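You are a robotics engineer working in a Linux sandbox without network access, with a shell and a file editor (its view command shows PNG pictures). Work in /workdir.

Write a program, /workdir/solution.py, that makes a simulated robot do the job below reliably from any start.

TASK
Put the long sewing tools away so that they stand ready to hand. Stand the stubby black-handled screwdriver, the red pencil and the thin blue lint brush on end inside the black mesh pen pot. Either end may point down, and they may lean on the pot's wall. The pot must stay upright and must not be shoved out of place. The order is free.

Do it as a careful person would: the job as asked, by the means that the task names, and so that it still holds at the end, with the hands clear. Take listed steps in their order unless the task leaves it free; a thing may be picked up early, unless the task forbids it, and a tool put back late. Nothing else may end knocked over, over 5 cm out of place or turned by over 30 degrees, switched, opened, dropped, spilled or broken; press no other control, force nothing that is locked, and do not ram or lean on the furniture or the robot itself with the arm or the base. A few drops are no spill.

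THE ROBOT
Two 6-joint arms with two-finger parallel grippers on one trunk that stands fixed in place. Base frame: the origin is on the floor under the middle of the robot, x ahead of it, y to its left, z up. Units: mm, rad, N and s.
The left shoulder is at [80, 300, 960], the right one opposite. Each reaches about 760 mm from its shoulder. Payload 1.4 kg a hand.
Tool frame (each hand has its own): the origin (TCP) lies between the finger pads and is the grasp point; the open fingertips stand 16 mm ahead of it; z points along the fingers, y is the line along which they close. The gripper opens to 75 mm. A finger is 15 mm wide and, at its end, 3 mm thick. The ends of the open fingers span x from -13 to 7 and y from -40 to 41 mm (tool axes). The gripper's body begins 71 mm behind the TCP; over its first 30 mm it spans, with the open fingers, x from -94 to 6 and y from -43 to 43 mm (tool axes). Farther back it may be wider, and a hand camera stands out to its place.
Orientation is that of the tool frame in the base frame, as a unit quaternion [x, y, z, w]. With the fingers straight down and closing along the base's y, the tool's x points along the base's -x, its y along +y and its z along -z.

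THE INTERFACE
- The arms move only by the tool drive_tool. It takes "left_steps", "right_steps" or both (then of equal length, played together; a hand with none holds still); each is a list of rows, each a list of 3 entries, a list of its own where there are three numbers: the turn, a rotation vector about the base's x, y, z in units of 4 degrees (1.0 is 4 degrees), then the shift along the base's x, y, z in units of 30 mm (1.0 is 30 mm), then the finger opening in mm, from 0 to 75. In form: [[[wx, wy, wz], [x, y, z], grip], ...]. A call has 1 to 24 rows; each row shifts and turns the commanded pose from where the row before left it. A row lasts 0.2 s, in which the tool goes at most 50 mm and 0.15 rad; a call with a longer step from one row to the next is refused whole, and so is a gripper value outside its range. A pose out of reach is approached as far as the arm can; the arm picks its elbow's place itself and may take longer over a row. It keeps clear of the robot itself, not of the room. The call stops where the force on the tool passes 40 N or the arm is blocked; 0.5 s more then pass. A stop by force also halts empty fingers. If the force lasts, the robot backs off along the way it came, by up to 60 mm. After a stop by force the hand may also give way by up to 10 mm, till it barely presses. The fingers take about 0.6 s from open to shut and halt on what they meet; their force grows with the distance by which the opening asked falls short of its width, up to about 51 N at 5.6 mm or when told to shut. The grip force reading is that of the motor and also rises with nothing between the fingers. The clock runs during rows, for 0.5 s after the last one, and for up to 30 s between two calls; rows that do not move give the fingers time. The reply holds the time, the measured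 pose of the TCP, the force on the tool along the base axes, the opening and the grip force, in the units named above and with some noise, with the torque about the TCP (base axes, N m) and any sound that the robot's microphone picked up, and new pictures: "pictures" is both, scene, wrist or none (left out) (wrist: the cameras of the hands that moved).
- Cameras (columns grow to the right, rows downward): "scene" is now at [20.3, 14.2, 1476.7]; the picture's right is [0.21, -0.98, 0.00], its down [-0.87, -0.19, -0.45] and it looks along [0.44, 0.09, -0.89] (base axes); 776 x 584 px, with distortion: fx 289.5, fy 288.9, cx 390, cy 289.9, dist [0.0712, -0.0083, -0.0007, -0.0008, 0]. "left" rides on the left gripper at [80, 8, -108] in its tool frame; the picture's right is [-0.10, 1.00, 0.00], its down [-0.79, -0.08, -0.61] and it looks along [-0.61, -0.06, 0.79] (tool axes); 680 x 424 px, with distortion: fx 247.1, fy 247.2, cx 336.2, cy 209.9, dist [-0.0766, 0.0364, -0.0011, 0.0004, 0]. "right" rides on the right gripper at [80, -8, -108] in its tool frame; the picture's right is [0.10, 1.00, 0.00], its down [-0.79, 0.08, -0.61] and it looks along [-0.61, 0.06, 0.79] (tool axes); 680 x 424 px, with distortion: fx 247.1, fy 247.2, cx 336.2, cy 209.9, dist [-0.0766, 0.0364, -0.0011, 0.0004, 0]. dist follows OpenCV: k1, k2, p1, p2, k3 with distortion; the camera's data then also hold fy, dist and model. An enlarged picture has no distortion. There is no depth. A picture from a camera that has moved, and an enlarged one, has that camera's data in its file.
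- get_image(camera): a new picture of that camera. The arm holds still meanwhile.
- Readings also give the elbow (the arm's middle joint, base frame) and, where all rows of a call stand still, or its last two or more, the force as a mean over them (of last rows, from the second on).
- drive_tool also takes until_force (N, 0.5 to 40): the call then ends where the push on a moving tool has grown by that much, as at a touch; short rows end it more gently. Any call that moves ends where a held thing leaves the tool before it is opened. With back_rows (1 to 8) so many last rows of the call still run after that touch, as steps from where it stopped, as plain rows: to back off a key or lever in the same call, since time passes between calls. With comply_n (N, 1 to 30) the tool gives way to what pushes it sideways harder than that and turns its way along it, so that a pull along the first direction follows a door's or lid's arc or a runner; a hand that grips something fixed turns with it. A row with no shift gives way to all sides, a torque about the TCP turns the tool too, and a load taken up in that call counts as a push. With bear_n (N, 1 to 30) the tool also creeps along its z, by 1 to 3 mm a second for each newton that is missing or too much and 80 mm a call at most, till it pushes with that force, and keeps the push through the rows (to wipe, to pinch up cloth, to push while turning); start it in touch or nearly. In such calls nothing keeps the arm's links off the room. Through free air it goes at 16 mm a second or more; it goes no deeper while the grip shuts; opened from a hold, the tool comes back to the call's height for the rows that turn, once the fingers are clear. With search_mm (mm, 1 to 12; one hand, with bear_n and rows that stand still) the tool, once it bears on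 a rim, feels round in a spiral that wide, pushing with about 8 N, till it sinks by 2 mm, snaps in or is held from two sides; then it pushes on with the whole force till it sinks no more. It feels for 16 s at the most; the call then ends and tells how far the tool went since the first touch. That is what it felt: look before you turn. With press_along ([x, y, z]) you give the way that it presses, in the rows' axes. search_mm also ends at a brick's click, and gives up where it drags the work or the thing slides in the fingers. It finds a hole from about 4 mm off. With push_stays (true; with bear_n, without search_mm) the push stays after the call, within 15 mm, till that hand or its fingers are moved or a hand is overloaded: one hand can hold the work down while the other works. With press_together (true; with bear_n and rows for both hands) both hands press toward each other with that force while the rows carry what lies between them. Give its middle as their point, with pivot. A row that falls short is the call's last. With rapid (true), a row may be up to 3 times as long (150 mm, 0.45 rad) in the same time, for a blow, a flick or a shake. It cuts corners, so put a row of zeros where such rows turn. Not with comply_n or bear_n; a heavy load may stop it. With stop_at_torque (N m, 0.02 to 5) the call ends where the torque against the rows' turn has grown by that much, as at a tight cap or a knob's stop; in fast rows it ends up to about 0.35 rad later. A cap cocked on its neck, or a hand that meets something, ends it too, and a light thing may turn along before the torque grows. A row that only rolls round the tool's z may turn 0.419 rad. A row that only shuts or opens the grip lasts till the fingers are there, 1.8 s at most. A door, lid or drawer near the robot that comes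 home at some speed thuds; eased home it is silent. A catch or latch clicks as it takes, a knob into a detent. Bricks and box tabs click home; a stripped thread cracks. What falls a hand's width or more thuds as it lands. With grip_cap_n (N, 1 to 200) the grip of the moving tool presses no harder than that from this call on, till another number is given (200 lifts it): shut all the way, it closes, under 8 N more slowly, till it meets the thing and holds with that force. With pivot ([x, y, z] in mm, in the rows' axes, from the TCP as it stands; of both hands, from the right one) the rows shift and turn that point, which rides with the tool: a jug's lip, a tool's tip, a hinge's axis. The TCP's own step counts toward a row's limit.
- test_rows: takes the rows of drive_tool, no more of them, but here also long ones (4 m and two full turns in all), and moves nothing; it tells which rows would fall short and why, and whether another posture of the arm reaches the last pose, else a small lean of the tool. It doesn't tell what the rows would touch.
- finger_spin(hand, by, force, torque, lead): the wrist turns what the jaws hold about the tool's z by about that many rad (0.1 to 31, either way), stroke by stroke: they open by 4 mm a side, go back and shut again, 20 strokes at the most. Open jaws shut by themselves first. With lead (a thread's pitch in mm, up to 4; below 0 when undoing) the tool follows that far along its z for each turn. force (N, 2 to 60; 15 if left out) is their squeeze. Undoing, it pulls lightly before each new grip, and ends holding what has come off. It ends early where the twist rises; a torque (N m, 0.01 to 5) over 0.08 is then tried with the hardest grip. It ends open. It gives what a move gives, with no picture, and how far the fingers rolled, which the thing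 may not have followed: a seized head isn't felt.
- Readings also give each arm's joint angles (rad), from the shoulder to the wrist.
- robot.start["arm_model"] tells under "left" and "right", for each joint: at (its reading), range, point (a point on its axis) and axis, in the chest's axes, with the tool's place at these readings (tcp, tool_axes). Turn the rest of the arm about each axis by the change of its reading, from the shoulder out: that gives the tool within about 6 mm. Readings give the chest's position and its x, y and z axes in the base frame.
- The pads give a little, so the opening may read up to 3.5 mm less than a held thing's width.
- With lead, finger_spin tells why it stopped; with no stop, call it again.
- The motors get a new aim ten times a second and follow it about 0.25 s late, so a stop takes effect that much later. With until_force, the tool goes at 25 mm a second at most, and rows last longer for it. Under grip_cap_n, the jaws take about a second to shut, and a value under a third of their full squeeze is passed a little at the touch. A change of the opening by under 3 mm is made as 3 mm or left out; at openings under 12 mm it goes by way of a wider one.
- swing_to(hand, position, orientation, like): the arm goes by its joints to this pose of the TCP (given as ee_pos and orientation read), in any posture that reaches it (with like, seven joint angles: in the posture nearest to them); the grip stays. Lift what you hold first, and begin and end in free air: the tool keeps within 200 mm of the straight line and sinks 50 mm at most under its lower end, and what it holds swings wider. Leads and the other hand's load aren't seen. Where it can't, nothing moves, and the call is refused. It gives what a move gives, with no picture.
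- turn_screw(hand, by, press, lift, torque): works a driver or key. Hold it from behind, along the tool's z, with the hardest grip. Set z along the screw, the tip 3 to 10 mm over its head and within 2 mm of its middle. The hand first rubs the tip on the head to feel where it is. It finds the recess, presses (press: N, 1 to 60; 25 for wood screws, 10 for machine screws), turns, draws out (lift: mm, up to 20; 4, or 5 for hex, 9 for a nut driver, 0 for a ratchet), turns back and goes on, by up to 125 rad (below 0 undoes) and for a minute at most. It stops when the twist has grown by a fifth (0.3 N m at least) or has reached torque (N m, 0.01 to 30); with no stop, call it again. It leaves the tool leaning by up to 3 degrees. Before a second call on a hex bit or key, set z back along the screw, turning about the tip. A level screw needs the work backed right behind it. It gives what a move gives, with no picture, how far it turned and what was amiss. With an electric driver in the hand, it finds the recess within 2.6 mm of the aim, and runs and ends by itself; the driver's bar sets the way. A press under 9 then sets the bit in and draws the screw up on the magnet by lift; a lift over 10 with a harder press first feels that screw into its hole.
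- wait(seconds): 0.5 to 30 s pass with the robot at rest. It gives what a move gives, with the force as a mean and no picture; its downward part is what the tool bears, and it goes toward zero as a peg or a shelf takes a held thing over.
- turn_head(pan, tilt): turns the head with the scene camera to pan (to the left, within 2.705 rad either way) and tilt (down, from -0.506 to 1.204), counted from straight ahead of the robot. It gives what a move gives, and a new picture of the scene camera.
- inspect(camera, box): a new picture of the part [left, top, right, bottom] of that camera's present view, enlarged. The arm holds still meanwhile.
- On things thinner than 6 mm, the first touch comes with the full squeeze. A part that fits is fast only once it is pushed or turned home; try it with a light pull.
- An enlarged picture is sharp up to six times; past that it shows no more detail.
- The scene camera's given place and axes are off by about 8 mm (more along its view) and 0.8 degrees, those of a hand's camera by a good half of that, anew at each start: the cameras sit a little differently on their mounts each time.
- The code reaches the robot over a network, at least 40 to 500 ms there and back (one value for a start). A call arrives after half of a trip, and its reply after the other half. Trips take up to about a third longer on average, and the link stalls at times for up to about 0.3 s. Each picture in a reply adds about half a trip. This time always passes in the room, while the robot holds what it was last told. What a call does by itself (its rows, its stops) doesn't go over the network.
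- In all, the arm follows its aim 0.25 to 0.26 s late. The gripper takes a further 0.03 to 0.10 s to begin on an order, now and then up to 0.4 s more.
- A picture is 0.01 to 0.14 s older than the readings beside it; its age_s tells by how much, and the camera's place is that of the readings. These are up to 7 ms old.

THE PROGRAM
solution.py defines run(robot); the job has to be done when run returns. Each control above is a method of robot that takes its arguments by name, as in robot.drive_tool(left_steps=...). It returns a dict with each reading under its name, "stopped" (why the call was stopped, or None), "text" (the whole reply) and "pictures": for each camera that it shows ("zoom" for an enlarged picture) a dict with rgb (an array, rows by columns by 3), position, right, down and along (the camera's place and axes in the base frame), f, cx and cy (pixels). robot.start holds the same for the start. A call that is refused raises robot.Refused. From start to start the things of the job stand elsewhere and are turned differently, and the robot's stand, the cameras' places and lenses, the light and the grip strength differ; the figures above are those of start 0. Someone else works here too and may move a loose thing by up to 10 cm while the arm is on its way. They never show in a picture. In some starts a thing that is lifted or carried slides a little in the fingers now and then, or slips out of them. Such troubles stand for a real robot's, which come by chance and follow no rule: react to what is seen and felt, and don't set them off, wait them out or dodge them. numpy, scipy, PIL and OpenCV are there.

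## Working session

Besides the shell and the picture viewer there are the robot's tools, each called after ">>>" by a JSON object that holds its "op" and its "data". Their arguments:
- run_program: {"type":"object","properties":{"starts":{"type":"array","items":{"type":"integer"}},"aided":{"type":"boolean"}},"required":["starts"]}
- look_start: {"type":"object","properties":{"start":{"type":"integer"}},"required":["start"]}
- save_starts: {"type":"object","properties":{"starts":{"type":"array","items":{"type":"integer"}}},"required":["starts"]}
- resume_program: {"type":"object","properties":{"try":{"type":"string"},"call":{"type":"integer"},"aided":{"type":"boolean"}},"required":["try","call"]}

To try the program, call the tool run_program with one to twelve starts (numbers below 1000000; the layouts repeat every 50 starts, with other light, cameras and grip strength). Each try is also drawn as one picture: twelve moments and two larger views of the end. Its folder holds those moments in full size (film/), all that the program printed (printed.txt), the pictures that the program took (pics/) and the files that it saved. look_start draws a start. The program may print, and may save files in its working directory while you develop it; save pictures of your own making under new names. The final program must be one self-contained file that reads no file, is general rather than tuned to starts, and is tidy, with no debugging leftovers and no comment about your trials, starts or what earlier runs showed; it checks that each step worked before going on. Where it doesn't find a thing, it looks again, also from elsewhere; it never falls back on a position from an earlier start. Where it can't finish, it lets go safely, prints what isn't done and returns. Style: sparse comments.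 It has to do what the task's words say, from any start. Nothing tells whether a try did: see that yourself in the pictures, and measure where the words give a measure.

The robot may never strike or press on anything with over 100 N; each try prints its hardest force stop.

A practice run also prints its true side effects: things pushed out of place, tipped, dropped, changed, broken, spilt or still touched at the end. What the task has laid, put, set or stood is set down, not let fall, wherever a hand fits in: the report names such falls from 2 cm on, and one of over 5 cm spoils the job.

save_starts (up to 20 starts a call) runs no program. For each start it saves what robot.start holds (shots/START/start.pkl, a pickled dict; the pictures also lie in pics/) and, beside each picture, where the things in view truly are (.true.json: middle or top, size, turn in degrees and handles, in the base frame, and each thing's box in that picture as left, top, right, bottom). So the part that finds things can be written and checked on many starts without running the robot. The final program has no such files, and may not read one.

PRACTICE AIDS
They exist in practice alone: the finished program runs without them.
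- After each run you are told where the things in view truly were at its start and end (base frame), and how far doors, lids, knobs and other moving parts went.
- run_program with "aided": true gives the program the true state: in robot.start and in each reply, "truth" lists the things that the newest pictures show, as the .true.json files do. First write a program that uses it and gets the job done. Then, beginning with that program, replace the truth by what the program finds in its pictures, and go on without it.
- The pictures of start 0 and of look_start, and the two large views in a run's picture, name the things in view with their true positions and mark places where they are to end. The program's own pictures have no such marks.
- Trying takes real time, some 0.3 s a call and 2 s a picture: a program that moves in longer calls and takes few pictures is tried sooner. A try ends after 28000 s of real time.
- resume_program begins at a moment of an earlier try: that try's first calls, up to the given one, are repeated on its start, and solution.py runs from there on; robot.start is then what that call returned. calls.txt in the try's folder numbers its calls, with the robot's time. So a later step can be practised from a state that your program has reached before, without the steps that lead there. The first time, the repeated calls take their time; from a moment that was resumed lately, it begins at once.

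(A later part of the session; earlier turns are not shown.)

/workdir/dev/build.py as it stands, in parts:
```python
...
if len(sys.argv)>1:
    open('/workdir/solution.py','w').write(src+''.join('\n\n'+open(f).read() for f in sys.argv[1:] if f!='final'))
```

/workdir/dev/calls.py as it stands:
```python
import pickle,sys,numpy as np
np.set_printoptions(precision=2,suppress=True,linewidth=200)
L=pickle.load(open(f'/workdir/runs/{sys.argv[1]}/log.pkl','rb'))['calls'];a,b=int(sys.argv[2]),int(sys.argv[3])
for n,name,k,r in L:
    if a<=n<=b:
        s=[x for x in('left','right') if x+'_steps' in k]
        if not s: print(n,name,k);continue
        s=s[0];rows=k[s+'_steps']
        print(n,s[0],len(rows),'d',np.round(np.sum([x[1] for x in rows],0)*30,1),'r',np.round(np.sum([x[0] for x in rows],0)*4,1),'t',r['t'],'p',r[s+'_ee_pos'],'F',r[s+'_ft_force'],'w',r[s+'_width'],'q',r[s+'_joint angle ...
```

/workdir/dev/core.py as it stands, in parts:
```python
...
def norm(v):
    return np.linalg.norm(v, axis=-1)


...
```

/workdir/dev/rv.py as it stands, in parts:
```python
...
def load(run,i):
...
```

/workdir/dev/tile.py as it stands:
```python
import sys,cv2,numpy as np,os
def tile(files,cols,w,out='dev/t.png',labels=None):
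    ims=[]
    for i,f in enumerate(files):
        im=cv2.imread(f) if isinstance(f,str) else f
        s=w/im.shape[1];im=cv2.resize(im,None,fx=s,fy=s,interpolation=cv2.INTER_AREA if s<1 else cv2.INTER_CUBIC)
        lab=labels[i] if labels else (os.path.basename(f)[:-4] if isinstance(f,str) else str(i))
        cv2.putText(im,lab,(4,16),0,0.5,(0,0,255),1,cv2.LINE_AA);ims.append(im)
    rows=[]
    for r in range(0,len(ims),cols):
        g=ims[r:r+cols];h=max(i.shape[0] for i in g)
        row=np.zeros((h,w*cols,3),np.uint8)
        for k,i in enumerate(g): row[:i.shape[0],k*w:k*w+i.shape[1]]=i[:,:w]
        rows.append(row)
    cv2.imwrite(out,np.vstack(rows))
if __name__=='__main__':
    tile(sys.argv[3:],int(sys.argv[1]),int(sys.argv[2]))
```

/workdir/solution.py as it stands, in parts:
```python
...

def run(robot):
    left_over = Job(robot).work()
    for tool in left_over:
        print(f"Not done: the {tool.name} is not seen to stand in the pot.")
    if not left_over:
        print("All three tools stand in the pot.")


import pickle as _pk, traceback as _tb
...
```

View /workdir/dev/t.png

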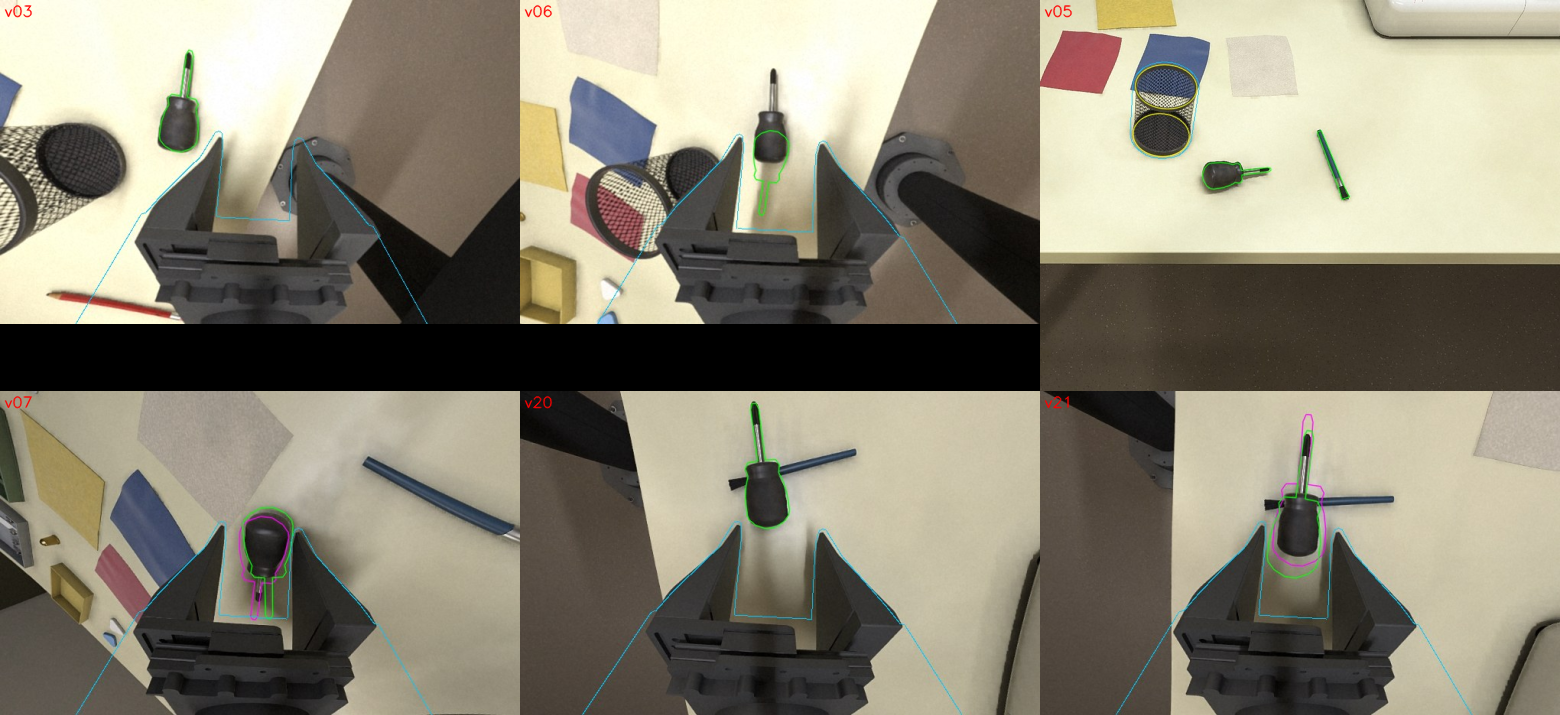

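```bash
cd /workdir && python3 dev/calls.py 007_start26 17 30 | cut -c1-190; echo; python3 dev/calls.py 007_start26 82 112 | cut -c1-190
```

```text
17 get_image {'camera': 'right'}
18 r 2 d [8.6 4.8 6.9] r [-0.5  0.3  2.5] t 49.4 p [672.5, -109.2, 843.4] F [-4.1, -2.4, -0.3] w 53.9 q [0.4, 1.302, 0.0, 0.435, 0.946, 1.688, -1.792] 
19 r 2 d [  0.   0. -14.] r [0. 0. 0.] t 50.5 p [668.3, -110.9, 815.6] F [12.1, 4.3, -2.1] w 53.9 q [0.4, 1.307, 0.0, 0.52, 0.881, 1.688, -1.792] 
20 r 1 d [ 2.1  0.5 -4. ] r [0. 0. 0.] t 51.5 p [672.3, -109.5, 824.0] F [-14.0, -6.5, 0.3] w 53.9 q [0.398, 1.307, 0.0, 0.497, 0.883, 1.688, -1.792] 
21 r 1 d [ 0.  0. -4.] r [0. 0. 0.] t 52.4 p [673.4, -109.5, 823.4] F [-9.6, -3.3, 1.3] w 53.9 q [0.398, 1.312, 0.0, 0.49, 0.881, 1.688, -1.794] 
22 get_image {'camera': 'right'}
23 r 3 d [ 0.4 -8.  31.4] r [0.5 0.4 8.6] t 54.3 p [670.4, -115.8, 839.0] F [14.7, 6.4, -1.3] w 53.9 q [0.365, 1.204, 0.0, 0.634, 0.859, 1.599, -1.951] 
24 r 2 d [ 3.4 -1.7 15.8] r [ 0.4 -1.1  0.1] t 55.5 p [675.9, -115.5, 858.9] F [-0.8, -0.3, -0.2] w 53.9 q [0.361, 1.189, 0.0, 0.602, 0.876, 1.595, -1.965] 
25 r 1 d [-2.1 -2.  -4.1] r [0. 0. 0.] t 56.4 p [670.2, -118.6, 848.0] F [-1.7, -0.4, -1.7] w 53.9 q [0.358, 1.168, 0.0, 0.674, 0.845, 1.592, -1.967] 
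26 r 2 d [  0.   0. -14.] r [0. 0. 0.] t 57.6 p [674.4, -117.5, 844.6] F [-1.5, 0.5, 0.3] w 53.9 q [0.358, 1.169, 0.0, 0.695, 0.803, 1.592, -1.967] 
27 r 1 d [-0.4 -0.  -4. ] r [0. 0. 0.] t 58.6 p [672.1, -119.1, 837.0] F [3.6, 1.4, 0.0] w 53.9 q [0.356, 1.169, 0.0, 0.719, 0.789, 1.592, -1.967] 
28 r 1 d [ 1.1  0.9 -4. ] r [0. 0. 0.] t 59.5 p [673.3, -118.3, 837.5] F [0.9, 0.7, 0.1] w 53.9 q [0.358, 1.169, 0.0, 0.719, 0.782, 1.593, -1.967] 
29 r 1 d [ 0.  0. -4.] r [0. 0. 0.] t 60.5 p [675.5, -117.4, 837.7] F [7.5, 3.4, 0.4] w 53.9 q [0.358, 1.169, 0.0, 0.724, 0.766, 1.593, -1.967] 
30 get_image {'camera': 'right'}

82 r 19 d [ 337.5  173.2 -145.3] r [ 38.7  14.2 -50.6] t 167.1 p [565.6, -299.8, 833.8] F [-13.3, 2.3, 0.2] w 60.1 q [-0.216, 1.129, 0.0, 0.81, 1.248, 1.145, 1.442] 
83 get_image {'camera': 'right'}
84 r 4 d [-7.2 21.6  7.8] r [ 0.4  0.5 12.4] t 169.5 p [561.6, -276.4, 839.0] F [1.4, 0.1, -0.1] w 53.9 q [-0.169, 1.295, 0.0, 0.468, 1.487, 1.143, 1.278] 
85 r 1 d [-3.3 -1.8  2.6] r [-0.3  0.8  1.2] t 170.5 p [561.6, -276.4, 838.8] F [-3.2, 1.0, -0.6] w 53.9 q [-0.169, 1.295, 0.0, 0.468, 1.487, 1.143, 1.278] 
86 r 1 d [-3.5 -1.9  2.8] r [0. 0. 0.] t 171.5 p [552.3, -275.3, 834.1] F [11.1, -3.9, -2.5] w 53.9 q [-0.169, 1.276, 0.0, 0.534, 1.484, 1.143, 1.274] 
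87 r 2 d [  0.   0. -14.] r [0. 0. 0.] t 172.6 p [552.4, -275.5, 822.2] F [8.2, -2.6, -0.7] w 53.9 q [-0.169, 1.276, 0.0, 0.579, 1.435, 1.143, 1.272] 
88 r 1 d [ 3.  -1.7 -4. ] r [0. 0. 0.] t 173.9 p [558.1, -278.3, 827.9] F [-12.5, 3.1, -0.4] w 53.9 q [-0.173, 1.288, 0.0, 0.525, 1.45, 1.143, 1.267] 
89 r 1 d [ 0.  0. -4.] r [0. 0. 0.] t 174.8 p [559.4, -277.6, 827.5] F [-1.2, 0.1, 1.6] w 53.9 q [-0.171, 1.292, 0.0, 0.522, 1.449, 1.143, 1.269] 
90 get_image {'camera': 'right'}
91 r 4 d [-3.4 -9.7 42.3] r [-0.4  0.4 -2.4] t 176.9 p [561.5, -286.7, 853.8] F [10.3, -1.3, -1.5] w 53.9 q [-0.187, 1.255, 0.0, 0.485, 1.497, 1.15, 1.279] 
92 r 2 d [-5.5 -0.6 16. ] r [ 0.2  1.4 -0.9] t 178.0 p [553.0, -286.8, 861.1] F [-3.3, 1.9, -1.7] w 53.9 q [-0.19, 1.21, 0.0, 0.546, 1.506, 1.15, 1.292] 
93 r 1 d [ 3.1 -0.5  8.7] r [0. 0. 0.] t 179.0 p [551.3, -285.9, 864.5] F [-8.2, 1.5, -1.9] w 53.9 q [-0.19, 1.197, 0.0, 0.562, 1.508, 1.15, 1.293] 
94 r 2 d [  0.   0. -14.] r [0. 0. 0.] t 180.1 p [548.5, -286.1, 854.6] F [7.5, -2.1, 0.8] w 53.9 q [-0.19, 1.192, 0.0, 0.609, 1.477, 1.15, 1.293] 
95 r 1 d [ 3.  -0.8 -4. ] r [0. 0. 0.] t 181.1 p [553.5, -287.1, 861.2] F [-6.9, 2.0, -0.6] w 53.9 q [-0.192, 1.194, 0.0, 0.579, 1.482, 1.15, 1.293] 
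96 r 1 d [ 0.  0. -4.] r [0. 0. 0.] t 182.2 p [554.4, -287.2, 856.1] F [6.8, -0.9, 0.5] w 53.9 q [-0.192, 1.206, 0.0, 0.574, 1.477, 1.15, 1.293] 
97 r 1 d [ 1.  -0.1 -4. ] r [0. 0. 0.] t 183.1 p [553.5, -287.0, 851.8] F [-6.6, 2.0, 1.0] w 53.9 q [-0.192, 1.215, 0.0, 0.576, 1.475, 1.15, 1.293] 
98 r 1 d [ 1.6 -0.2 -4. ] r [0. 0. 0.] t 184.1 p [555.2, -287.8, 847.2] F [-7.5, 1.5, -0.4] w 53.9 q [-0.192, 1.23, 0.0, 0.562, 1.471, 1.15, 1.293] 
99 r 1 d [ 0.5  0.3 -4. ] r [0. 0. 0.] t 185.0 p [556.5, -288.0, 844.5] F [5.1, -0.2, 1.1] w 53.9 q [-0.192, 1.232, 0.0, 0.567, 1.457, 1.15, 1.293] 
100 r 1 d [-0.3  0.4 -4. ] r [0. 0. 0.] t 185.9 p [556.5, -287.5, 839.5] F [-4.4, 1.1, 0.4] w 53.9 q [-0.192, 1.236, 0.0, 0.581, 1.443, 1.15, 1.295] 
101 r 1 d [-0.3  0.1 -4. ] r [0. 0. 0.] t 186.9 p [554.9, -287.5, 833.0] F [4.9, -1.6, 1.3] w 53.9 q [-0.192, 1.237, 0.0, 0.604, 1.426, 1.15, 1.295] 
102 r 1 d [ 0.7  0.1 -4. ] r [0. 0. 0.] t 187.8 p [555.4, -287.9, 829.8] F [0.9, 0.2, -0.2] w 53.9 q [-0.192, 1.239, 0.0, 0.614, 1.412, 1.15, 1.295] 
103 r 1 d [ 0.4  0.3 -4. ] r [0. 0. 0.] t 188.8 p [556.5, -287.2, 827.3] F [7.2, -2.1, 1.8] w 53.9 q [-0.19, 1.241, 0.0, 0.621, 1.4, 1.15, 1.295] 
104 r 1 d [-0.3 -0.1 -4. ] r [0. 0. 0.] t 189.7 p [557.5, -287.7, 824.7] F [1.7, 0.0, 1.6] w 53.9 q [-0.19, 1.241, 0.0, 0.628, 1.386, 1.15, 1.295] 
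105 r 1 d [-0.9  0.2 -4. ] r [0. 0. 0.] t 190.7 p [553.3, -287.2, 814.0] F [-9.5, 1.8, 0.0] w 53.9 q [-0.192, 1.244, 0.0, 0.668, 1.361, 1.15, 1.295] 
106 r 1 d [ 1.7 -0.1 -4. ] r [0. 0. 0.] t 191.6 p [556.6, -286.8, 815.6] F [-7.7, 2.1, 0.8] w 53.9 q [-0.19, 1.246, 0.0, 0.656, 1.358, 1.15, 1.297] 
107 r 1 d [ 0.  0. -4.] r [0. 0. 0.] t 192.6 p [556.7, -288.0, 812.1] F [-3.8, 2.1, 1.5] w 53.9 q [-0.192, 1.257, 0.0, 0.651, 1.356, 1.15, 1.297] 
108 r 1 d [-0.4  0.4 -4. ] r [0. 0. 0.] t 193.5 p [559.2, -287.0, 811.4] F [5.3, -1.3, 1.6] w 53.9 q [-0.188, 1.257, 0.0, 0.651, 1.342, 1.15, 1.299] 
109 r 1 d [ 0.  0. -4.] r [0. 0. 0.] t 194.4 p [557.1, -286.5, 804.4] F [1.9, -1.5, 1.3] w 53.9 q [-0.188, 1.258, 0.0, 0.674, 1.325, 1.15, 1.299] 
110 r 1 d [-0.6 -0.5 -3.6] r [0. 0. 0.] t 195.4 p [558.4, -286.9, 802.9] F [3.3, -0.9, 1.0] w 53.9 q [-0.188, 1.262, 0.0, 0.675, 1.316, 1.15, 1.299] 
111 r 1 d [-1.4 -0.2 -3. ] r [0. 0. 0.] t 196.4 p [556.3, -287.0, 797.8] F [4.7, -2.0, 1.1] w 53.9 q [-0.192, 1.264, 0.0, 0.696, 1.302, 1.145, 1.297] 
112 r 2 d [0. 0. 0.] r [0. 0. 0.] t 197.7 p [556.4, -287.0, 797.8] F [4.1, -1.5, 1.6] w 53.9 q [-0.192, 1.264, 0.0, 0.695, 1.302, 1.145, 1.299] 
```

```bash
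cd /workdir && cat > dev/t11.py <<'E'
import pickle,glob,numpy as np
rows=[]
for f in sorted(glob.glob('/workdir/runs/00[67]*/log.pkl')):
    L=pickle.load(open(f,'rb'))['calls'];last={}
    for n,name,k,r in L:
        for s in('left','right'):
            if s+'_steps' in k and s in last and not r['stopped']:
                st=k[s+'_steps'];d=np.sum([x[1] for x in st],0)*30;w=np.sum([x[0] for x in st],0)*4
                m=np.array(r[s+'_ee_pos'])-last[s][0]
                if len(st)==1 and np.linalg.norm(w)<.01 and d[2]<-2.5 and last[s][1] is not None and last[s][1]<-2.5:
                    rows.append((r[s+'_joint angles'][3],m[2]-d[2],np.linalg.norm((m-d)[:2]),np.linalg.norm(r[s+'_ft_force']),d[2]))
            if s+'_ee_pos' in r and (s+'_steps' in k or s not in last):
                last[s]=(np.array(r[s+'_ee_pos']),np.sum([x[1] for x in k[s+'_steps']],0)[2]*30 if s+'_steps' in k else None)
R=np.array(rows);print(len(R))
for a,b in zip([.4,.55,.62,.7,.8,.9,1,1.2,1.5,1.8],[.55,.62,.7,.8,.9,1,1.2,1.5,1.8,3]):
    m=R[(R[:,0]>=a)&(R[:,0]<b)]
    if len(m): print(a,b,len(m),'dz pct',np.percentile(m[:,1],[5,25,50,75,95]).round(1),'xy',np.percentile(m[:,2],[50,90]).round(1),'F',np.percentile(m[:,3],[50,90]).round(1))
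E
python3 dev/t11.py; grep -v "find_lying v[0-9]* \(lint brush\|pencil\) \[" runs/007_start22/trace.txt | cut -c1-190 | head -34
```

```text
431
0.4 0.55 10 dz pct [-2.5  3.4  3.7  8.6 11.9] xy [1.3 3.4] F [10.5 14.9]
0.55 0.62 24 dz pct [-9.2 -2.1  0.2  3.4  8.9] xy [1.1 2.8] F [ 5.9 11.2]
0.62 0.7 24 dz pct [-2.9  0.7  1.4  3.5  3.9] xy [1.2 2.6] F [ 7.6 10.9]
0.7 0.8 12 dz pct [-2.   0.6  3.1  4.3  5.5] xy [1.3 2.3] F [ 7.2 11.2]
0.8 0.9 25 dz pct [-4.2 -1.   0.3  2.5  3.8] xy [0.6 2. ] F [ 5.9 10.9]
0.9 1 25 dz pct [-6.9 -0.7  1.6  3.6  4. ] xy [0.8 1.8] F [4.  8.4]
1 1.2 70 dz pct [-2.5 -0.3  1.1  3.6  4.5] xy [0.7 1.4] F [3.  7.2]
1.2 1.5 99 dz pct [-1.8 -0.3  0.6  2.8  3.8] xy [0.6 1.3] F [2.9 5.5]
1.5 1.8 44 dz pct [-1.1 -0.3  0.5  2.1  3.8] xy [0.8 1.7] F [2.4 4.5]
1.8 3 98 dz pct [-1.2 -0.3  0.4  2.2  3.8] xy [0.6 1.2] F [2.8 5.3]
[5] find_lying v2 screwdriver [ 419.2 -255.9  796.5] yaw -43 tilt 90 score 38.0 q 0.80 1.00  true [428.0, -263.0, 796.0] yaw -41.0 tilt 0
[5] POT GRASP screwdriver right s-32 w1 p25 l0 room 0.15 gap 136.19
[8] mount v3 [-3.6 -2.8  3.3] 0.32
[8] find_lying v3 screwdriver [ 423.7 -259.3  790.8] yaw -43 tilt 90 score 38.4 q 0.71 1.00  true [428.0, -263.0, 796.0] yaw -41.0 tilt 0
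[19] lower True at [ 401.5 -237.2  788.5] off [1.3 0.3] to 755.78 tips 780.42
[20] fit_lying v4 screwdriver [ 421.6 -259.3  796.9] yaw -43 tilt 90 score 36.4 q 0.68 1.00 moved [-2.1 -0.   0. ] [ 0.   0.  -0.3] 
[23] grip 0.00 -> 33.00
[24] picked [26.7 -0.  24. ] 25 plan [28.4  0.  22.3] bias [ 4.4 -3.4 -0. ] w 33.00
[25] STOPPED stopped in row 7 (right hand): the held thing left the tool; the commanded pose is now the measured one
[25] SOUND heard: thud, thud
[25] SETBACK the screwdriver left the fingers
[32] find_lying v8 screwdriver [353.9 613.4 796.5] yaw -125 tilt 90 score 10.6 q 0.36 1.00  true [372.0, 517.0, 14.0] yaw 87.0 tilt 100
[34] find_pot v10 [505.4  -9.7 784.5] 0.40
[34] find_lying v10 screwdriver None 0.00
[34] find_lying v10 lint brush None 0.00
[34] find_lying v10 pencil None 0.00
[37] find_pot v11 [508.1 -11.3 791.2] 0.32
[37] find_lying v11 screwdriver None 0.00
[37] find_lying v11 lint brush None 0.00
[37] find_lying v11 pencil None 0.00
[43] find_lying v15 screwdriver [347.3 622.5 796.5] yaw -124 tilt 90 score 12.7 q 0.40 1.00  true [372.0, 517.0, 14.0] yaw 87.0 tilt 100
[45] find_pot v17 [505.7 -10.6 784.8] 0.40
[45] find_lying v17 screwdriver None 0.00
[45] find_lying v17 lint brush None 0.00
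[45] find_lying v17 pencil None 0.00
[48] find_pot v18 [508.1 -10.3 790.2] 0.33
[48] find_lying v18 screwdriver None 0.00
[48] find_lying v18 lint brush None 0.00
[48] find_lying v18 pencil None 0.00
[51] find_lying v20 screwdriver [ 765.6 -427.2  796.5] yaw -99 tilt 90 score 11.1 q 0.34 1.00  true [372.0, 517.0, 14.0] yaw 87.0 tilt 100
[51] SHIFT lint brush right s5 w-1 p12 l-8 (array([ 480. , -200. ,  783.6]), -45)
[53] mount v21 [-5.2 -2.5  6.4] 0.42
[56] reach err [ 4.6  0.9 11.5]
[60] lower True at [ 596.5 -114.4  791.1] off [ 1.4 -0. ] to 741.90 tips 785.55
```

View /workdir/runs/007_start22/film.png

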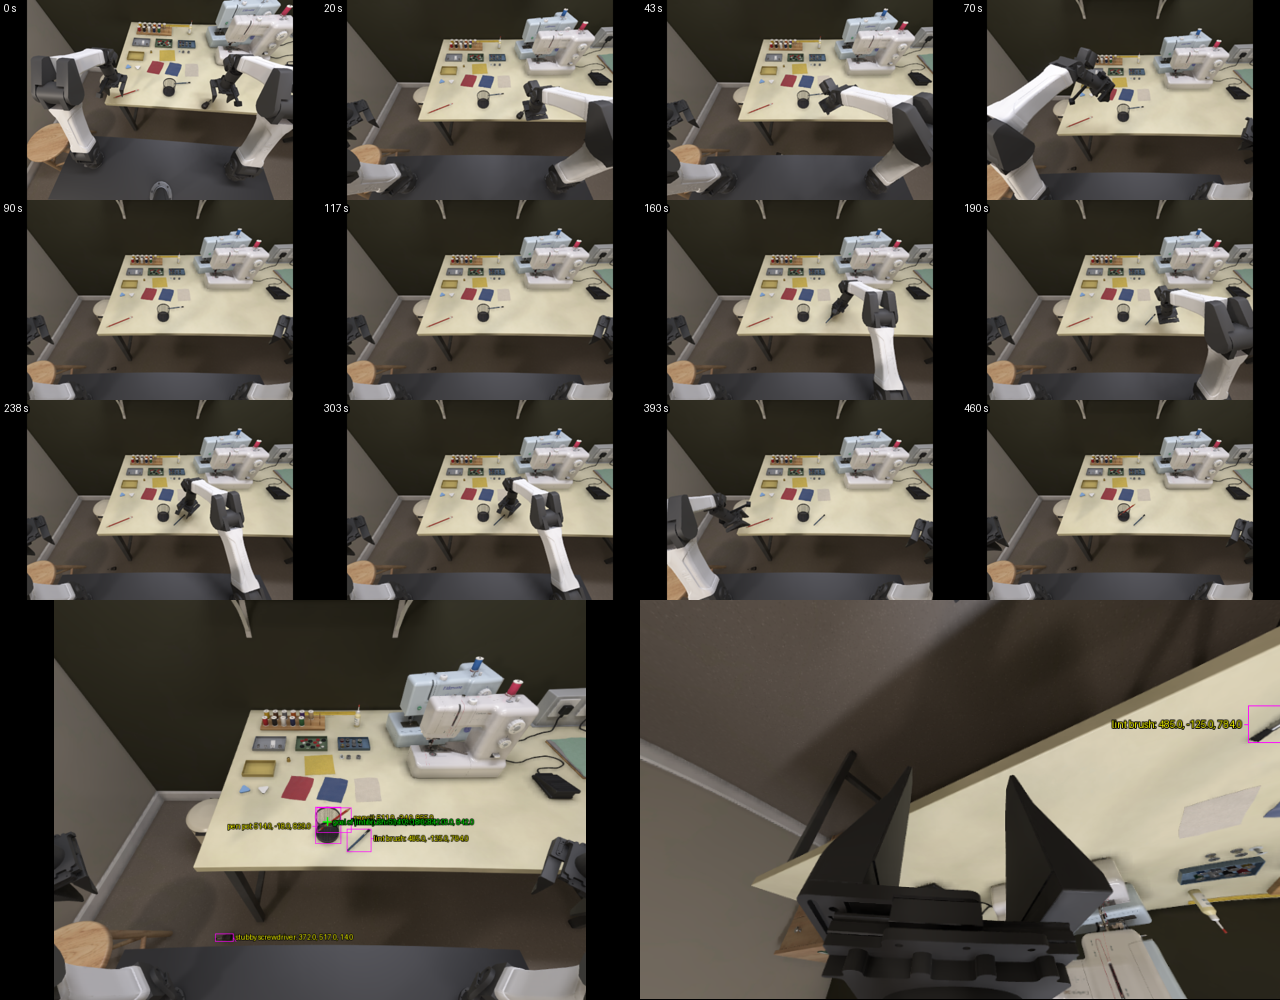

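```bash
cd /workdir && python3 dev/calls.py 007_start22 19 26 | cut -c1-190; grep -v "find_lying v[0-9]* \(screwdriver\|pencil\) " runs/007_start22/trace.txt | cut -c1-170 | sed -n 27,50p;  tail -24 runs/007_start22/trace.txt | cut -c1-190; python3 - <<'E'
import pickle
L=pickle.load(open('/workdir/runs/007_start22/log.pkl','rb'))['calls']
for n,name,k,r in L:
    if n in (23,24,25): print(n,r['text'][:700].replace('\n',' | '),[ (t['name'],t['centre']) for t in r.get('truth') or [] if 'screw' in t['name']])
E
```

```text
19 r 1 d [ 0.  0. -4.] r [0. 0. 0.] t 34.2 p [399.1, -235.0, 796.6] F [-3.2, 0.2, 9.2] w 53.8 q [0.501, 0.422, 0.0, 2.309, 0.255, 1.997, -1.934] 
20 get_image {'camera': 'right'}
21 r 2 d [ 0.   0.  17.9] r [0. 0. 0.] t 35.9 p [395.8, -238.3, 799.7] F [-0.6, 0.0, -1.9] w 54.1 q [0.497, 0.407, 0.0, 2.309, 0.288, 1.997, -1.936] 
22 r 1 d [0.  0.  6.8] r [0. 0. 0.] t 36.8 p [393.6, -238.9, 806.0] F [0.9, 0.5, -2.6] w 54.1 q [0.499, 0.382, 0.0, 2.309, 0.319, 1.997, -1.936] 
23 r 2 d [0. 0. 0.] r [0. 0. 0.] t 38.2 p [394.4, -238.0, 807.3] F [0.3, 0.1, 0.1] w 33.0 q [0.497, 0.377, 0.0, 2.309, 0.318, 1.99, -1.937] 
24 r 6 d [ 0.  0. 45.] r [0. 0. 0.] t 40.2 p [391.2, -239.1, 847.7] F [-0.3, -0.5, -3.0] w 33.0 q [0.496, 0.25, 0.0, 2.257, 0.515, 1.983, -1.939] 
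25 r 20 d [ 85.6 165.  147.1] r [ 80.5  12.3 -50.7] t 42.7 p [432.8, -194.1, 907.2] F [0.0, 0.4, 0.6] w 0.0 q [0.473, 0.187, 0.0, 2.023, 0.585, 1.766, -1.597] STOP
26 r 24 d [-158.1 -262.4   73.4] r [  28.6   -0.  -124.6] t 48.3 p [274.6, -456.9, 976.6] F [2.8, -0.9, -0.8] w 0.0 q [-0.557, -0.049, 0.0, 1.876, 1.121, 1.597, -0.353] 
[56] reach err [ 4.6  0.9 11.5]
[60] lower True at [ 596.5 -114.4  791.1] off [ 1.4 -0. ] to 741.90 tips 785.55
[61] fit_lying v22 lint brush [ 592.  -111.2  789.1] yaw -83 tilt 90 score 44.6 q 0.62 1.00 moved [-2.4 -1.8  0. ] [ 0.   0.  -0.5] 
[62] grip 0.00 -> 6.10
[63] picked [-0.8 -0.  15.2] -168 plan [ 1.6  0.  13.5] bias [11.4 -1.9 -0. ] w 5.80
[73] lower True at [ 495.3 -204.6  789.5] off [0.4 0.8] to 748.60 tips 785.17
[74] grip 28.00 -> 27.80
[76] grip 27.80 -> 27.80
[80] find_lying v24 lint brush [ 486.1 -197.1  783.6] yaw -43 tilt 90 score 54.6 q 0.81 1.00  true [489.0, -200.0, 784.0] yaw -43.0 tilt 0
[80] POT GRASP lint brush right s-45 w1 p25 l0 room 0.24 gap 53.42
[83] mount v25 [-3.5 -2.6  7. ] 0.40
[83] find_lying v25 lint brush [ 484.  -150.8  773.3] yaw -45 tilt 90 score 55.3 q 0.72 1.00  true [486.0, -148.0, 784.0] yaw -44.0 tilt 0
[83] SETBACK the lint brush may have been moved
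[84] grip 59.80 -> 59.80
[89] find_lying v27 lint brush [ 481.7 -123.9  783.6] yaw -45 tilt 90 score 53.5 q 0.76 1.00  true [485.0, -125.0, 784.0] yaw -45.0 tilt 0
[89] SHIFT lint brush right s5 w-1 p6 l0 (array([ 480. , -200. ,  783.6]), -45)
[91] mount v28 [-4.5 -2.6  6.8] 0.50
[91] find_lying v28 lint brush [ 487.3 -122.5  779.6] yaw -47 tilt 90 score 35.4 q 0.54 1.00  true [485.0, -125.0, 784.0] yaw -45.0 tilt 0
[91] SETBACK the lint brush may have been moved
[92] grip 59.80 -> 59.80
[96] find_lying v30 lint brush [ 481.6 -123.9  783.6] yaw -45 tilt 90 score 53.3 q 0.76 1.00  true [485.0, -125.0, 784.0] yaw -45.0 tilt 0
[96] SHIFT lint brush right s5 w-1 p0 l0 (array([ 480. , -200. ,  783.6]), -45)
[98] mount v31 [-5.  -2.6  6.7] 0.50
[98] find_lying v31 lint brush [ 468.5 -100.8  777.6] yaw 134 tilt 90 score 55.7 q 0.82 0.84  true [485.0, -125.0, 784.0] yaw -45.0 tilt 0
[165] mount v51 [-10.8  -4.5   5.4] 0.41
[165] find_lying v51 pencil [465.8 280.9 764.7] yaw 116 tilt 90 score 104.0 q 0.96 0.96  true [465.0, 273.0, 784.0] yaw 115.0 tilt 18
[169] lower True at [444.8 327.7 785.4] off [ 2.7 -1.7] to 729.68 tips 781.69
[170] fit_lying v52 pencil [465.8 280.4 785.3] yaw 116 tilt 90 score 77.6 q 0.89 0.75 moved [-0.1 -0.6  0. ] [0.  0.  0.1] 
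[171] grip 0.00 -> 5.40
[172] picked [45.8  0.  29.4] -161 plan [48.5  0.  29.3] bias [ 5.3 11.8 -0. ] w 5.40
[175] find_pot v53 [504.1 -15.8 780. ] 0.58
[176] find_pot v54 [507.9 -20.4 788.1] 0.33
[176] entry yaw -65 slant 71 spot [0. 0. 4.] end [128.4   0.   58.1] down [ 0. -0. -1.]
[180] find_pot v55 [504.1 -15.9 780. ] 0.56
[180] carried v55 score 42.34 offset [ 0.4 -5. ] slide 0.61 pivot 2.49 tip moved [-2.1  0.3  0.7] true [511.0, -18.0, 983.0] yaw -104.0 tilt 89 mine [503.9 -18.7 985.7]
[180] line_up bias [3.5 0.4 8.1] w 5.40
[180] entry yaw -65 slant 73 spot [0. 0. 4.] end [129.7   0.   52.4] down [ 0. -0. -1.]
[184] reach err [ 2.2 -0.1  5.4]
[185] lower True at [510.5 -17.9 908.9] off [ 3.  -2.4] to 854.08 tips 1037.80
[186] entry yaw -65 slant 66 spot [ 4. 24.  4.] end [129.7   0.   52.4] down [-0.1  0.1 -1. ]
[196] lower False at [516.    0.3 852.3] off [ 1.4 -1.5] to 854.08 tips 980.09
[202] lower False at [512.1   6.9 805.3] off [-0.1 -0.1] to 806.08 tips 933.05
[208] lower True at [516.8   5.4 792.8] off [ 5.3 -3.1] to 776.08 tips 920.83
[209] grip 19.40 -> 19.50
[215] find_pot v58 [507.5 -18.9 780. ] 0.60
[215] find_standing v58 pencil [510.3 -41.6 858.6] yaw -106 tilt 31 score 50.0 q 0.78 0.85  true [511.0, -34.0, 855.0] yaw -95.0 tilt 96
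[215] find_lying v57 screwdriver [ 765.6 -427.2  796.5] yaw -99 tilt 90 score 11.1 q 0.34 1.00  true [372.0, 517.0, 14.0] yaw 87.0 tilt 100
[215] find_lying v57 lint brush [ 482.  -124.   783.6] yaw -45 tilt 90 score 53.8 q 0.77 1.00  true [485.0, -125.0, 784.0] yaw -45.0 tilt 0
23 t: 38.2 | left_ee_pos: [231.6, 471.0, 998.9] | left_orientation: [-0.341, 0.936, 0.03, 0.081] | left_ft_force: [1.2, 1.0, 0.1] | left_mean force: [1.63, 1.19, 0.69] | left_torque: [0.07, 0.02, 0.02] | left_width: 74.9 | left_grasp_force: 0.0 | left_joint angles: [-0.778, -0.103, 0.0, 1.833, 1.239, 1.559, -0.079] | left_elbow: [55.0, 294.9, 1222.9] | right_ee_pos: [394.4, -238.0, 807.3] | right_orientation: [0.91, -0.352, 0.201, 0.086] | right_ft_force: [0.3, 0.1, 0.1] | right_mean force: [0.25, 0.98, -0.8] | right_torque: [-0.06, -0.09, -0.02] | right_width: 33.0 | right_grasp_force: 57.9 | right_joint angles: [0.497, 0.377, 0.0, 2.309, 0.318, 1.99, -1.937] | right_elbow: [163.1, -244.1, 1206.1] | right joints allow a turn about [('stubby screwdriver', [427.0, -265.0, 797.0])]
24 t: 40.2 | left_ee_pos: [231.6, 471.0, 998.8] | left_orientation: [-0.341, 0.936, 0.03, 0.081] | left_ft_force: [1.3, 0.8, 0.1] | left_torque: [0.03, -0.03, 0.0] | left_width: 74.9 | left_grasp_force: 0.0 | left_joint angles: [-0.778, -0.103, 0.0, 1.833, 1.239, 1.559, -0.079] | left_elbow: [55.0, 294.9, 1222.9] | right_ee_pos: [391.2, -239.1, 847.7] | right_orientation: [0.913, -0.349, 0.192, 0.09] | right_ft_force: [-0.3, -0.5, -3.0] | right_torque: [0.01, -0.07, 0.01] | right_width: 33.0 | right_grasp_force: 58.0 | right_joint angles: [0.496, 0.25, 0.0, 2.257, 0.515, 1.983, -1.939] | right_elbow: [134.9, -259.2, 1216.1] | right joints allow a turn about the tool's z of: [4.189, 0.0] | chest position: [-0.0, 0.0, 960.2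] | chest  [('stubby screwdriver', [423.0, -266.0, 836.0])]
25 t: 42.7 | left_ee_pos: [231.6, 471.0, 998.8] | left_orientation: [-0.341, 0.936, 0.03, 0.081] | left_ft_force: [0.0, -0.6, -0.6] | left_torque: [0.02, 0.02, 0.01] | left_width: 74.9 | left_grasp_force: 0.0 | left_joint angles: [-0.778, -0.103, 0.0, 1.833, 1.239, 1.559, -0.079] | left_elbow: [55.0, 294.9, 1222.9] | right_ee_pos: [432.8, -194.1, 907.2] | right_orientation: [0.834, -0.516, 0.173, -0.095] | right_ft_force: [0.0, 0.4, 0.6] | right_torque: [-0.01, 0.05, 0.01] | right_width: 0.0 | right_grasp_force: 44.8 | right_joint angles: [0.473, 0.187, 0.0, 2.023, 0.585, 1.766, -1.597] | right_elbow: [121.0, -269.0, 1219.1] | right joints allow a turn about the tool's z of: [3.84, -0.349] | chest position: [-0.0, 0.0, 960.2] | che [('stubby screwdriver', [329.0, 214.0, 107.0])]
```

```bash
cd /workdir && grep -n "" runs/007_start22/trace.txt | grep -A14 "GRASP pencil" | head -16 | cut -c1-190; python3 dev/calls.py 007_start22 152 160 | cut -c1-170; grep -h "grip 0.00" runs/00[67]*/trace.txt | tr '\n' ' '; python3 dev/tile.py 2 680 runs/007_start22/v04.jpg runs/007_start0/v10.jpg
```

```text
113:[131] POT GRASP pencil left s54 w-1 p25 l0 room 0.34 gap 251.15
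114:[133] mount v46 [-10.8  -4.4   5.2] 0.44
115:[133] find_lying v46 pencil [473.7 273.6 778.5] yaw 118 tilt 90 score 97.5 q 0.88 0.96  true [471.0, 272.0, 784.0] yaw 117.0 tilt 0
116:[141] lower True at [449.  320.6 786. ] off [ 0.8 -0.6] to 743.53 tips 782.34
117:[142] fit_lying v47 pencil [468.2 283.1 785.9] yaw 118 tilt 90 score 78.3 q 0.81 0.85 moved [-5.5  9.5  0. ] [ 0.   0.  -0.1] 
118:[155] lower True at [442.1 329.7 785.8] off [-0.7 -1.1] to 750.94 tips 781.99
119:[156] fit_lying v48 pencil [465.9 287.5 785.6] yaw 118 tilt 90 score 70.8 q 0.78 0.81 moved [-2.3  4.4  0. ] [0.  0.  0.1] 
120:[157] grip 0.00 -> 5.40
121:[158] STOPPED stopped in row 6 (left hand): the held thing left the tool; the commanded pose is now the measured one
122:[158] SETBACK the pencil left the fingers
123:[159] grip 20.00 -> 19.80
124:[163] find_lying v49 pencil [460.6 269.2 783.6] yaw 115 tilt 90 score 109.4 q 0.92 1.00  true [465.0, 273.0, 784.0] yaw 115.0 tilt 18
125:[163] find_lying v50 screwdriver [ 765.6 -427.2  796.5] yaw -99 tilt 90 score 11.0 q 0.34 1.00  true [372.0, 517.0, 14.0] yaw 87.0 tilt 100
126:[163] find_lying v50 lint brush [ 481.7 -123.9  783.6] yaw -45 tilt 90 score 53.5 q 0.77 1.00  true [485.0, -125.0, 784.0] yaw -45.0 tilt 0
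127:[163] POT GRASP pencil left s54 w-1 p18 l0 room 0.35 gap 235.74
128:[165] mount v51 [-10.8  -4.5   5.4] 0.41
152 l 1 d [-0.1  0.4 -4. ] r [0. 0. 0.] t 366.2 p [440.6, 333.2, 800.2] F [-2.4, -0.7, 1.8] w 28.2 q [-0.375, 0.576, 0.0, 1.998, 0.494, 1.147, 1.696] 
153 l 1 d [ 0.4  0.1 -4. ] r [0. 0. 0.] t 367.2 p [440.5, 333.9, 798.9] F [-2.1, -1.1, 2.4] w 28.2 q [-0.377, 0.579, 0.0, 2.0, 0.49, 1.145, 1.696] 
154 l 1 d [ 0.4 -0.3 -4. ] r [0. 0. 0.] t 368.2 p [440.6, 332.7, 798.7] F [-3.5, -0.7, 6.7] w 28.2 q [-0.375, 0.583, 0.0, 2.0, 0.49, 1.14, 1.696] 
155 l 1 d [ 0.  0. -4.] r [0. 0. 0.] t 369.2 p [440.4, 332.6, 798.3] F [-3.3, -0.1, 8.1] w 28.2 q [-0.382, 0.59, 0.0, 2.0, 0.487, 1.122, 1.695] 
156 get_image {'camera': 'left'}
157 l 2 d [0. 0. 0.] r [0. 0. 0.] t 371.1 p [439.4, 330.9, 798.3] F [-5.8, -1.0, 9.0] w 5.4 q [-0.38, 0.592, 0.0, 2.0, 0.492, 1.115, 1.686] 
158 l 6 d [ 0.  0. 45.] r [0. 0. 0.] t 373.4 p [436.1, 331.6, 823.4] F [-0.1, -0.2, -2.5] w 0.0 q [-0.379, 0.517, 0.0, 1.981, 0.592, 1.138, 1.688] STOP
159 l 2 d [0. 0. 0.] r [0. 0. 0.] t 374.8 p [436.0, 331.8, 823.0] F [0.0, 0.0, 0.4] w 19.8 q [-0.379, 0.518, 0.0, 1.981, 0.592, 1.138, 1.688] 
160 l 6 d [ 0.  0. 65.] r [0. 0. 0.] t 376.8 p [433.9, 330.4, 881.7] F [-2.0, -0.7, -1.5] w 19.8 q [-0.377, 0.396, 0.0, 1.89, 0.82, 1.138, 1.689] 
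[40] grip 0.00 -> 34.60 [90] grip 0.00 -> 6.20 [136] grip 0.00 -> 6.40 [36] grip 0.00 -> 34.90 [89] grip 0.00 -> 35.90 [221] grip 0.00 -> 6.10 [23] grip 0.00 -> 33.00 [62] grip 0.00 -> 6.10 [157] grip 0.00 -> 5.40 [171] grip 0.00 -> 5.40 [68] grip 0.00 -> 36.00 [134] grip 0.00 -> 34.40 [186] grip 0.00 -> 6.20 [212] grip 0.00 -> 6.20 [272] grip 0.00 -> 5.90 [305] grip 0.00 -> 5.60 [164] grip 0.00 -> 5.90 [197] grip 0.00 -> 6.30 [223] grip 0.00 -> 5.90 
```

View /workdir/dev/t.png

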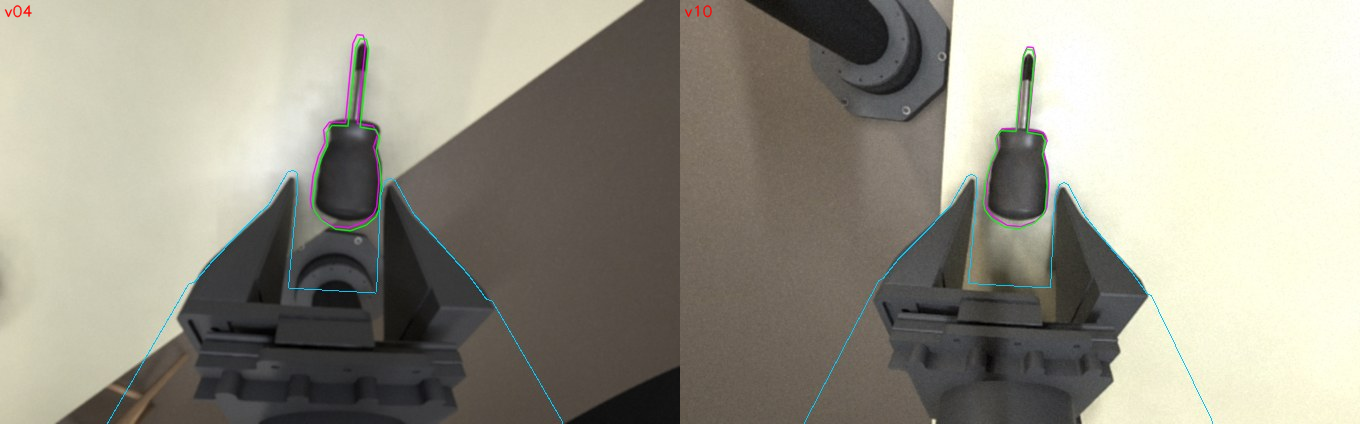

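```bash
cd /workdir && cat > dev/replay.py <<'E'
import pickle,sys
L={n:(name,k) for n,name,k,r in pickle.load(open(f'/workdir/runs/{sys.argv[1]}/log.pkl','rb'))['calls']}
body=sys.argv[2]
import re
used={int(x) for x in re.findall(r'C\[(\d+)\]',body)}
src='C='+repr({n:L[n][1] for n in used})+'''
def run(robot):
    def go(k=None,side='right',**x):
        r=robot.drive_tool(**{**(k or {}),**x})
        print(r['t'],r[side+'_ee_pos'],r[side+'_width'],r[side+'_grasp_force'],r['stopped'],[(t['centre'],t['tilt']) for t in r.get('truth') or [] if t['name'] in ('stubby screwdriver',)],[l for l in r['text'].split('\\n') if 'heard' in l]);return r
    def row(dz,g,n=1): return [[[0,0,0],[0,0,dz/30/n],g]]*n
'''+''.join('    '+l+'\n' for l in body.split('\n'))
open('/workdir/solution.py','w').write(src)
E
python3 dev/replay.py 007_start22 "go(right_steps=row(14,54,2))
go(C[23],pictures='wrist')
go(C[24],pictures='wrist')
go(C[25],pictures='wrist')
go(right_steps=row(0,0,10),pictures='wrist')"; cut -c1-100 runs/007_start22/calls.txt | sed -n 19,27p
```

```text
19 34.2 s drive_tool
20 34.5 s get_image
21 35.9 s drive_tool
22 36.8 s drive_tool
23 38.2 s drive_tool
24 40.2 s drive_tool
25 42.7 s drive_tool
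26 48.3 s drive_tool
27 50.3 s drive_tool
```

>>> {"op": "resume_program", "data": {"try": "007_start22", "call": 20, "aided": true}}

```text
start 22: the program ran to its end; ended at 45 s after 5 calls; force stops 0; side effects: none; picture: runs/008_start22/film.png
truly, at the start (base frame, mm): stubby screwdriver middle [428.0, -263.0, 796.0], turned -41.0 degrees; pen pot middle [510.0, -15.0, 829.0], turned -92.0 degrees; pencil middle [471.0, 272.0, 784.0], turned 117.0 degrees; lint brush middle [589.0, -109.0, 784.0], turned -81.0 degrees; marking chalk middle [724.0, 311.0, 783.0], turned -70.0 degrees; marking chalk middle [721.0, 239.0, 783.0], turned -20.0 degrees; calico swatch middle [724.0, -183.0, 780.0], its own corners [[657.0, -131.0, 781.0], [661.0, -230.0, 780.0], [790.0, -232.0, 780.0], [785.0, -134.0, 781.0]], 100% lying open; cotton swatch middle [733.0, 97.0, 780.0], its own corners [[679.0, 162.0, 780.0], [661.0, 65.0, 782.0], [786.0, 34.0, 780.0], [804.0, 131.0, 780.0]], 100% lying open; denim swatch middle [723.0, -44.0, 781.0], its own corners [[671.0, 22.0, 781.0], [650.0, -74.0, 781.0], [774.0, -107.0, 781.0], [795.0, -11.0, 781.0]], 100% lying open
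truly, at the end (base frame, mm): stubby screwdriver middle [477.0, -176.0, 794.0], turned -82.0 degrees; pen pot middle [510.0, -15.0, 829.0], turned -92.0 degrees; pencil middle [471.0, 272.0, 784.0], turned 117.0 degrees; lint brush middle [589.0, -109.0, 784.0], turned -81.0 degrees; calico swatch middle [724.0, -183.0, 780.0], its own corners [[657.0, -131.0, 781.0], [661.0, -230.0, 780.0], [790.0, -232.0, 780.0], [785.0, -134.0, 781.0]], 100% lying open; denim swatch middle [723.0, -44.0, 781.0], its own corners [[671.0, 22.0, 781.0], [650.0, -74.0, 781.0], [774.0, -107.0, 781.0], [795.0, -11.0, 781.0]], 100% lying open; cotton swatch middle [733.0, 97.0, 780.0], its own corners [[679.0, 162.0, 780.0], [661.0, 65.0, 782.0], [786.0, 34.0, 780.0], [804.0, 131.0, 780.0]], 100% lying open
35.8 [398.6, -235.7, 797.4] 54.1 0.3 None [([428.0, -263.0, 796.0], 0)] []
37.6 [397.2, -236.9, 797.6] 34.6 57.6 None [([428.0, -263.0, 796.0], 0)] []
39.7 [389.8, -240.1, 836.7] 34.6 57.3 None [([421.0, -266.0, 835.0], 1)] []
41.9 [434.0, -191.8, 897.3] 0.0 40.8 stopped in row 7 (right hand): the held thing left the tool; the commanded pose is now the measured one [([481.0, -175.0, 796.0], 85)] []
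44.8 [433.8, -191.5, 897.1] 0.0 40.3 None [([477.0, -176.0, 794.0], 100)] []
```

```bash
cd /workdir && python3 dev/replay.py 007_start22 "go(C[21])
go(C[22])
go(C[23],grip_cap_n=18)
go(C[24],pictures='wrist')
go(C[25],pictures='wrist')
go(right_steps=row(0,0,10),pictures='wrist')"
```

```text
(no output)
```

>>> {"op": "resume_program", "data": {"try": "007_start22", "call": 20, "aided": true}}

```text
start 22: the program ran to its end; ended at 48 s after 6 calls; force stops 0; side effects: none; picture: runs/009_start22/film.png
truly, at the start (base frame, mm): stubby screwdriver middle [428.0, -263.0, 796.0], turned -41.0 degrees; pen pot middle [510.0, -15.0, 829.0], turned -92.0 degrees; pencil middle [471.0, 272.0, 784.0], turned 117.0 degrees; lint brush middle [589.0, -109.0, 784.0], turned -81.0 degrees; marking chalk middle [724.0, 311.0, 783.0], turned -70.0 degrees; marking chalk middle [721.0, 239.0, 783.0], turned -20.0 degrees; calico swatch middle [724.0, -183.0, 780.0], its own corners [[657.0, -131.0, 781.0], [661.0, -230.0, 780.0], [790.0, -232.0, 780.0], [785.0, -134.0, 781.0]], 100% lying open; cotton swatch middle [733.0, 97.0, 780.0], its own corners [[679.0, 162.0, 780.0], [661.0, 65.0, 782.0], [786.0, 34.0, 780.0], [804.0, 131.0, 780.0]], 100% lying open; denim swatch middle [723.0, -44.0, 781.0], its own corners [[671.0, 22.0, 781.0], [650.0, -74.0, 781.0], [774.0, -107.0, 781.0], [795.0, -11.0, 781.0]], 100% lying open
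truly, at the end (base frame, mm): stubby screwdriver middle [473.0, -144.0, 789.0], turned 102.0 degrees; pen pot middle [510.0, -15.0, 829.0], turned -92.0 degrees; pencil middle [471.0, 272.0, 784.0], turned 117.0 degrees; lint brush middle [589.0, -109.0, 784.0], turned -81.0 degrees; calico swatch middle [724.0, -183.0, 780.0], its own corners [[657.0, -131.0, 781.0], [661.0, -230.0, 780.0], [790.0, -232.0, 780.0], [785.0, -134.0, 781.0]], 100% lying open; denim swatch middle [723.0, -44.0, 781.0], its own corners [[671.0, 22.0, 781.0], [650.0, -74.0, 781.0], [774.0, -107.0, 781.0], [795.0, -11.0, 781.0]], 100% lying open; cotton swatch middle [733.0, 97.0, 780.0], its own corners [[679.0, 162.0, 780.0], [661.0, 65.0, 782.0], [786.0, 34.0, 780.0], [804.0, 131.0, 780.0]], 100% lying open
35.7 [395.8, -238.2, 800.0] 54.1 0.0 None [([428.0, -263.0, 796.0], 0)] []
36.7 [393.5, -239.1, 806.2] 54.1 0.1 None [([428.0, -263.0, 796.0], 0)] []
39.3 [393.9, -238.2, 806.2] 34.2 16.2 None [([428.0, -264.0, 797.0], 3)] []
41.3 [391.1, -239.1, 847.4] 34.2 15.3 None [([424.0, -265.0, 837.0], 3)] []
45.3 [460.7, -143.5, 958.3] 12.2 0.0 stopped in row 12 (right hand): the held thing left the tool; the commanded pose is now the measured one [([473.0, -144.0, 789.0], 166)] []
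48.2 [460.7, -143.6, 958.2] 0.0 19.8 None [([473.0, -144.0, 789.0], 166)] []
```

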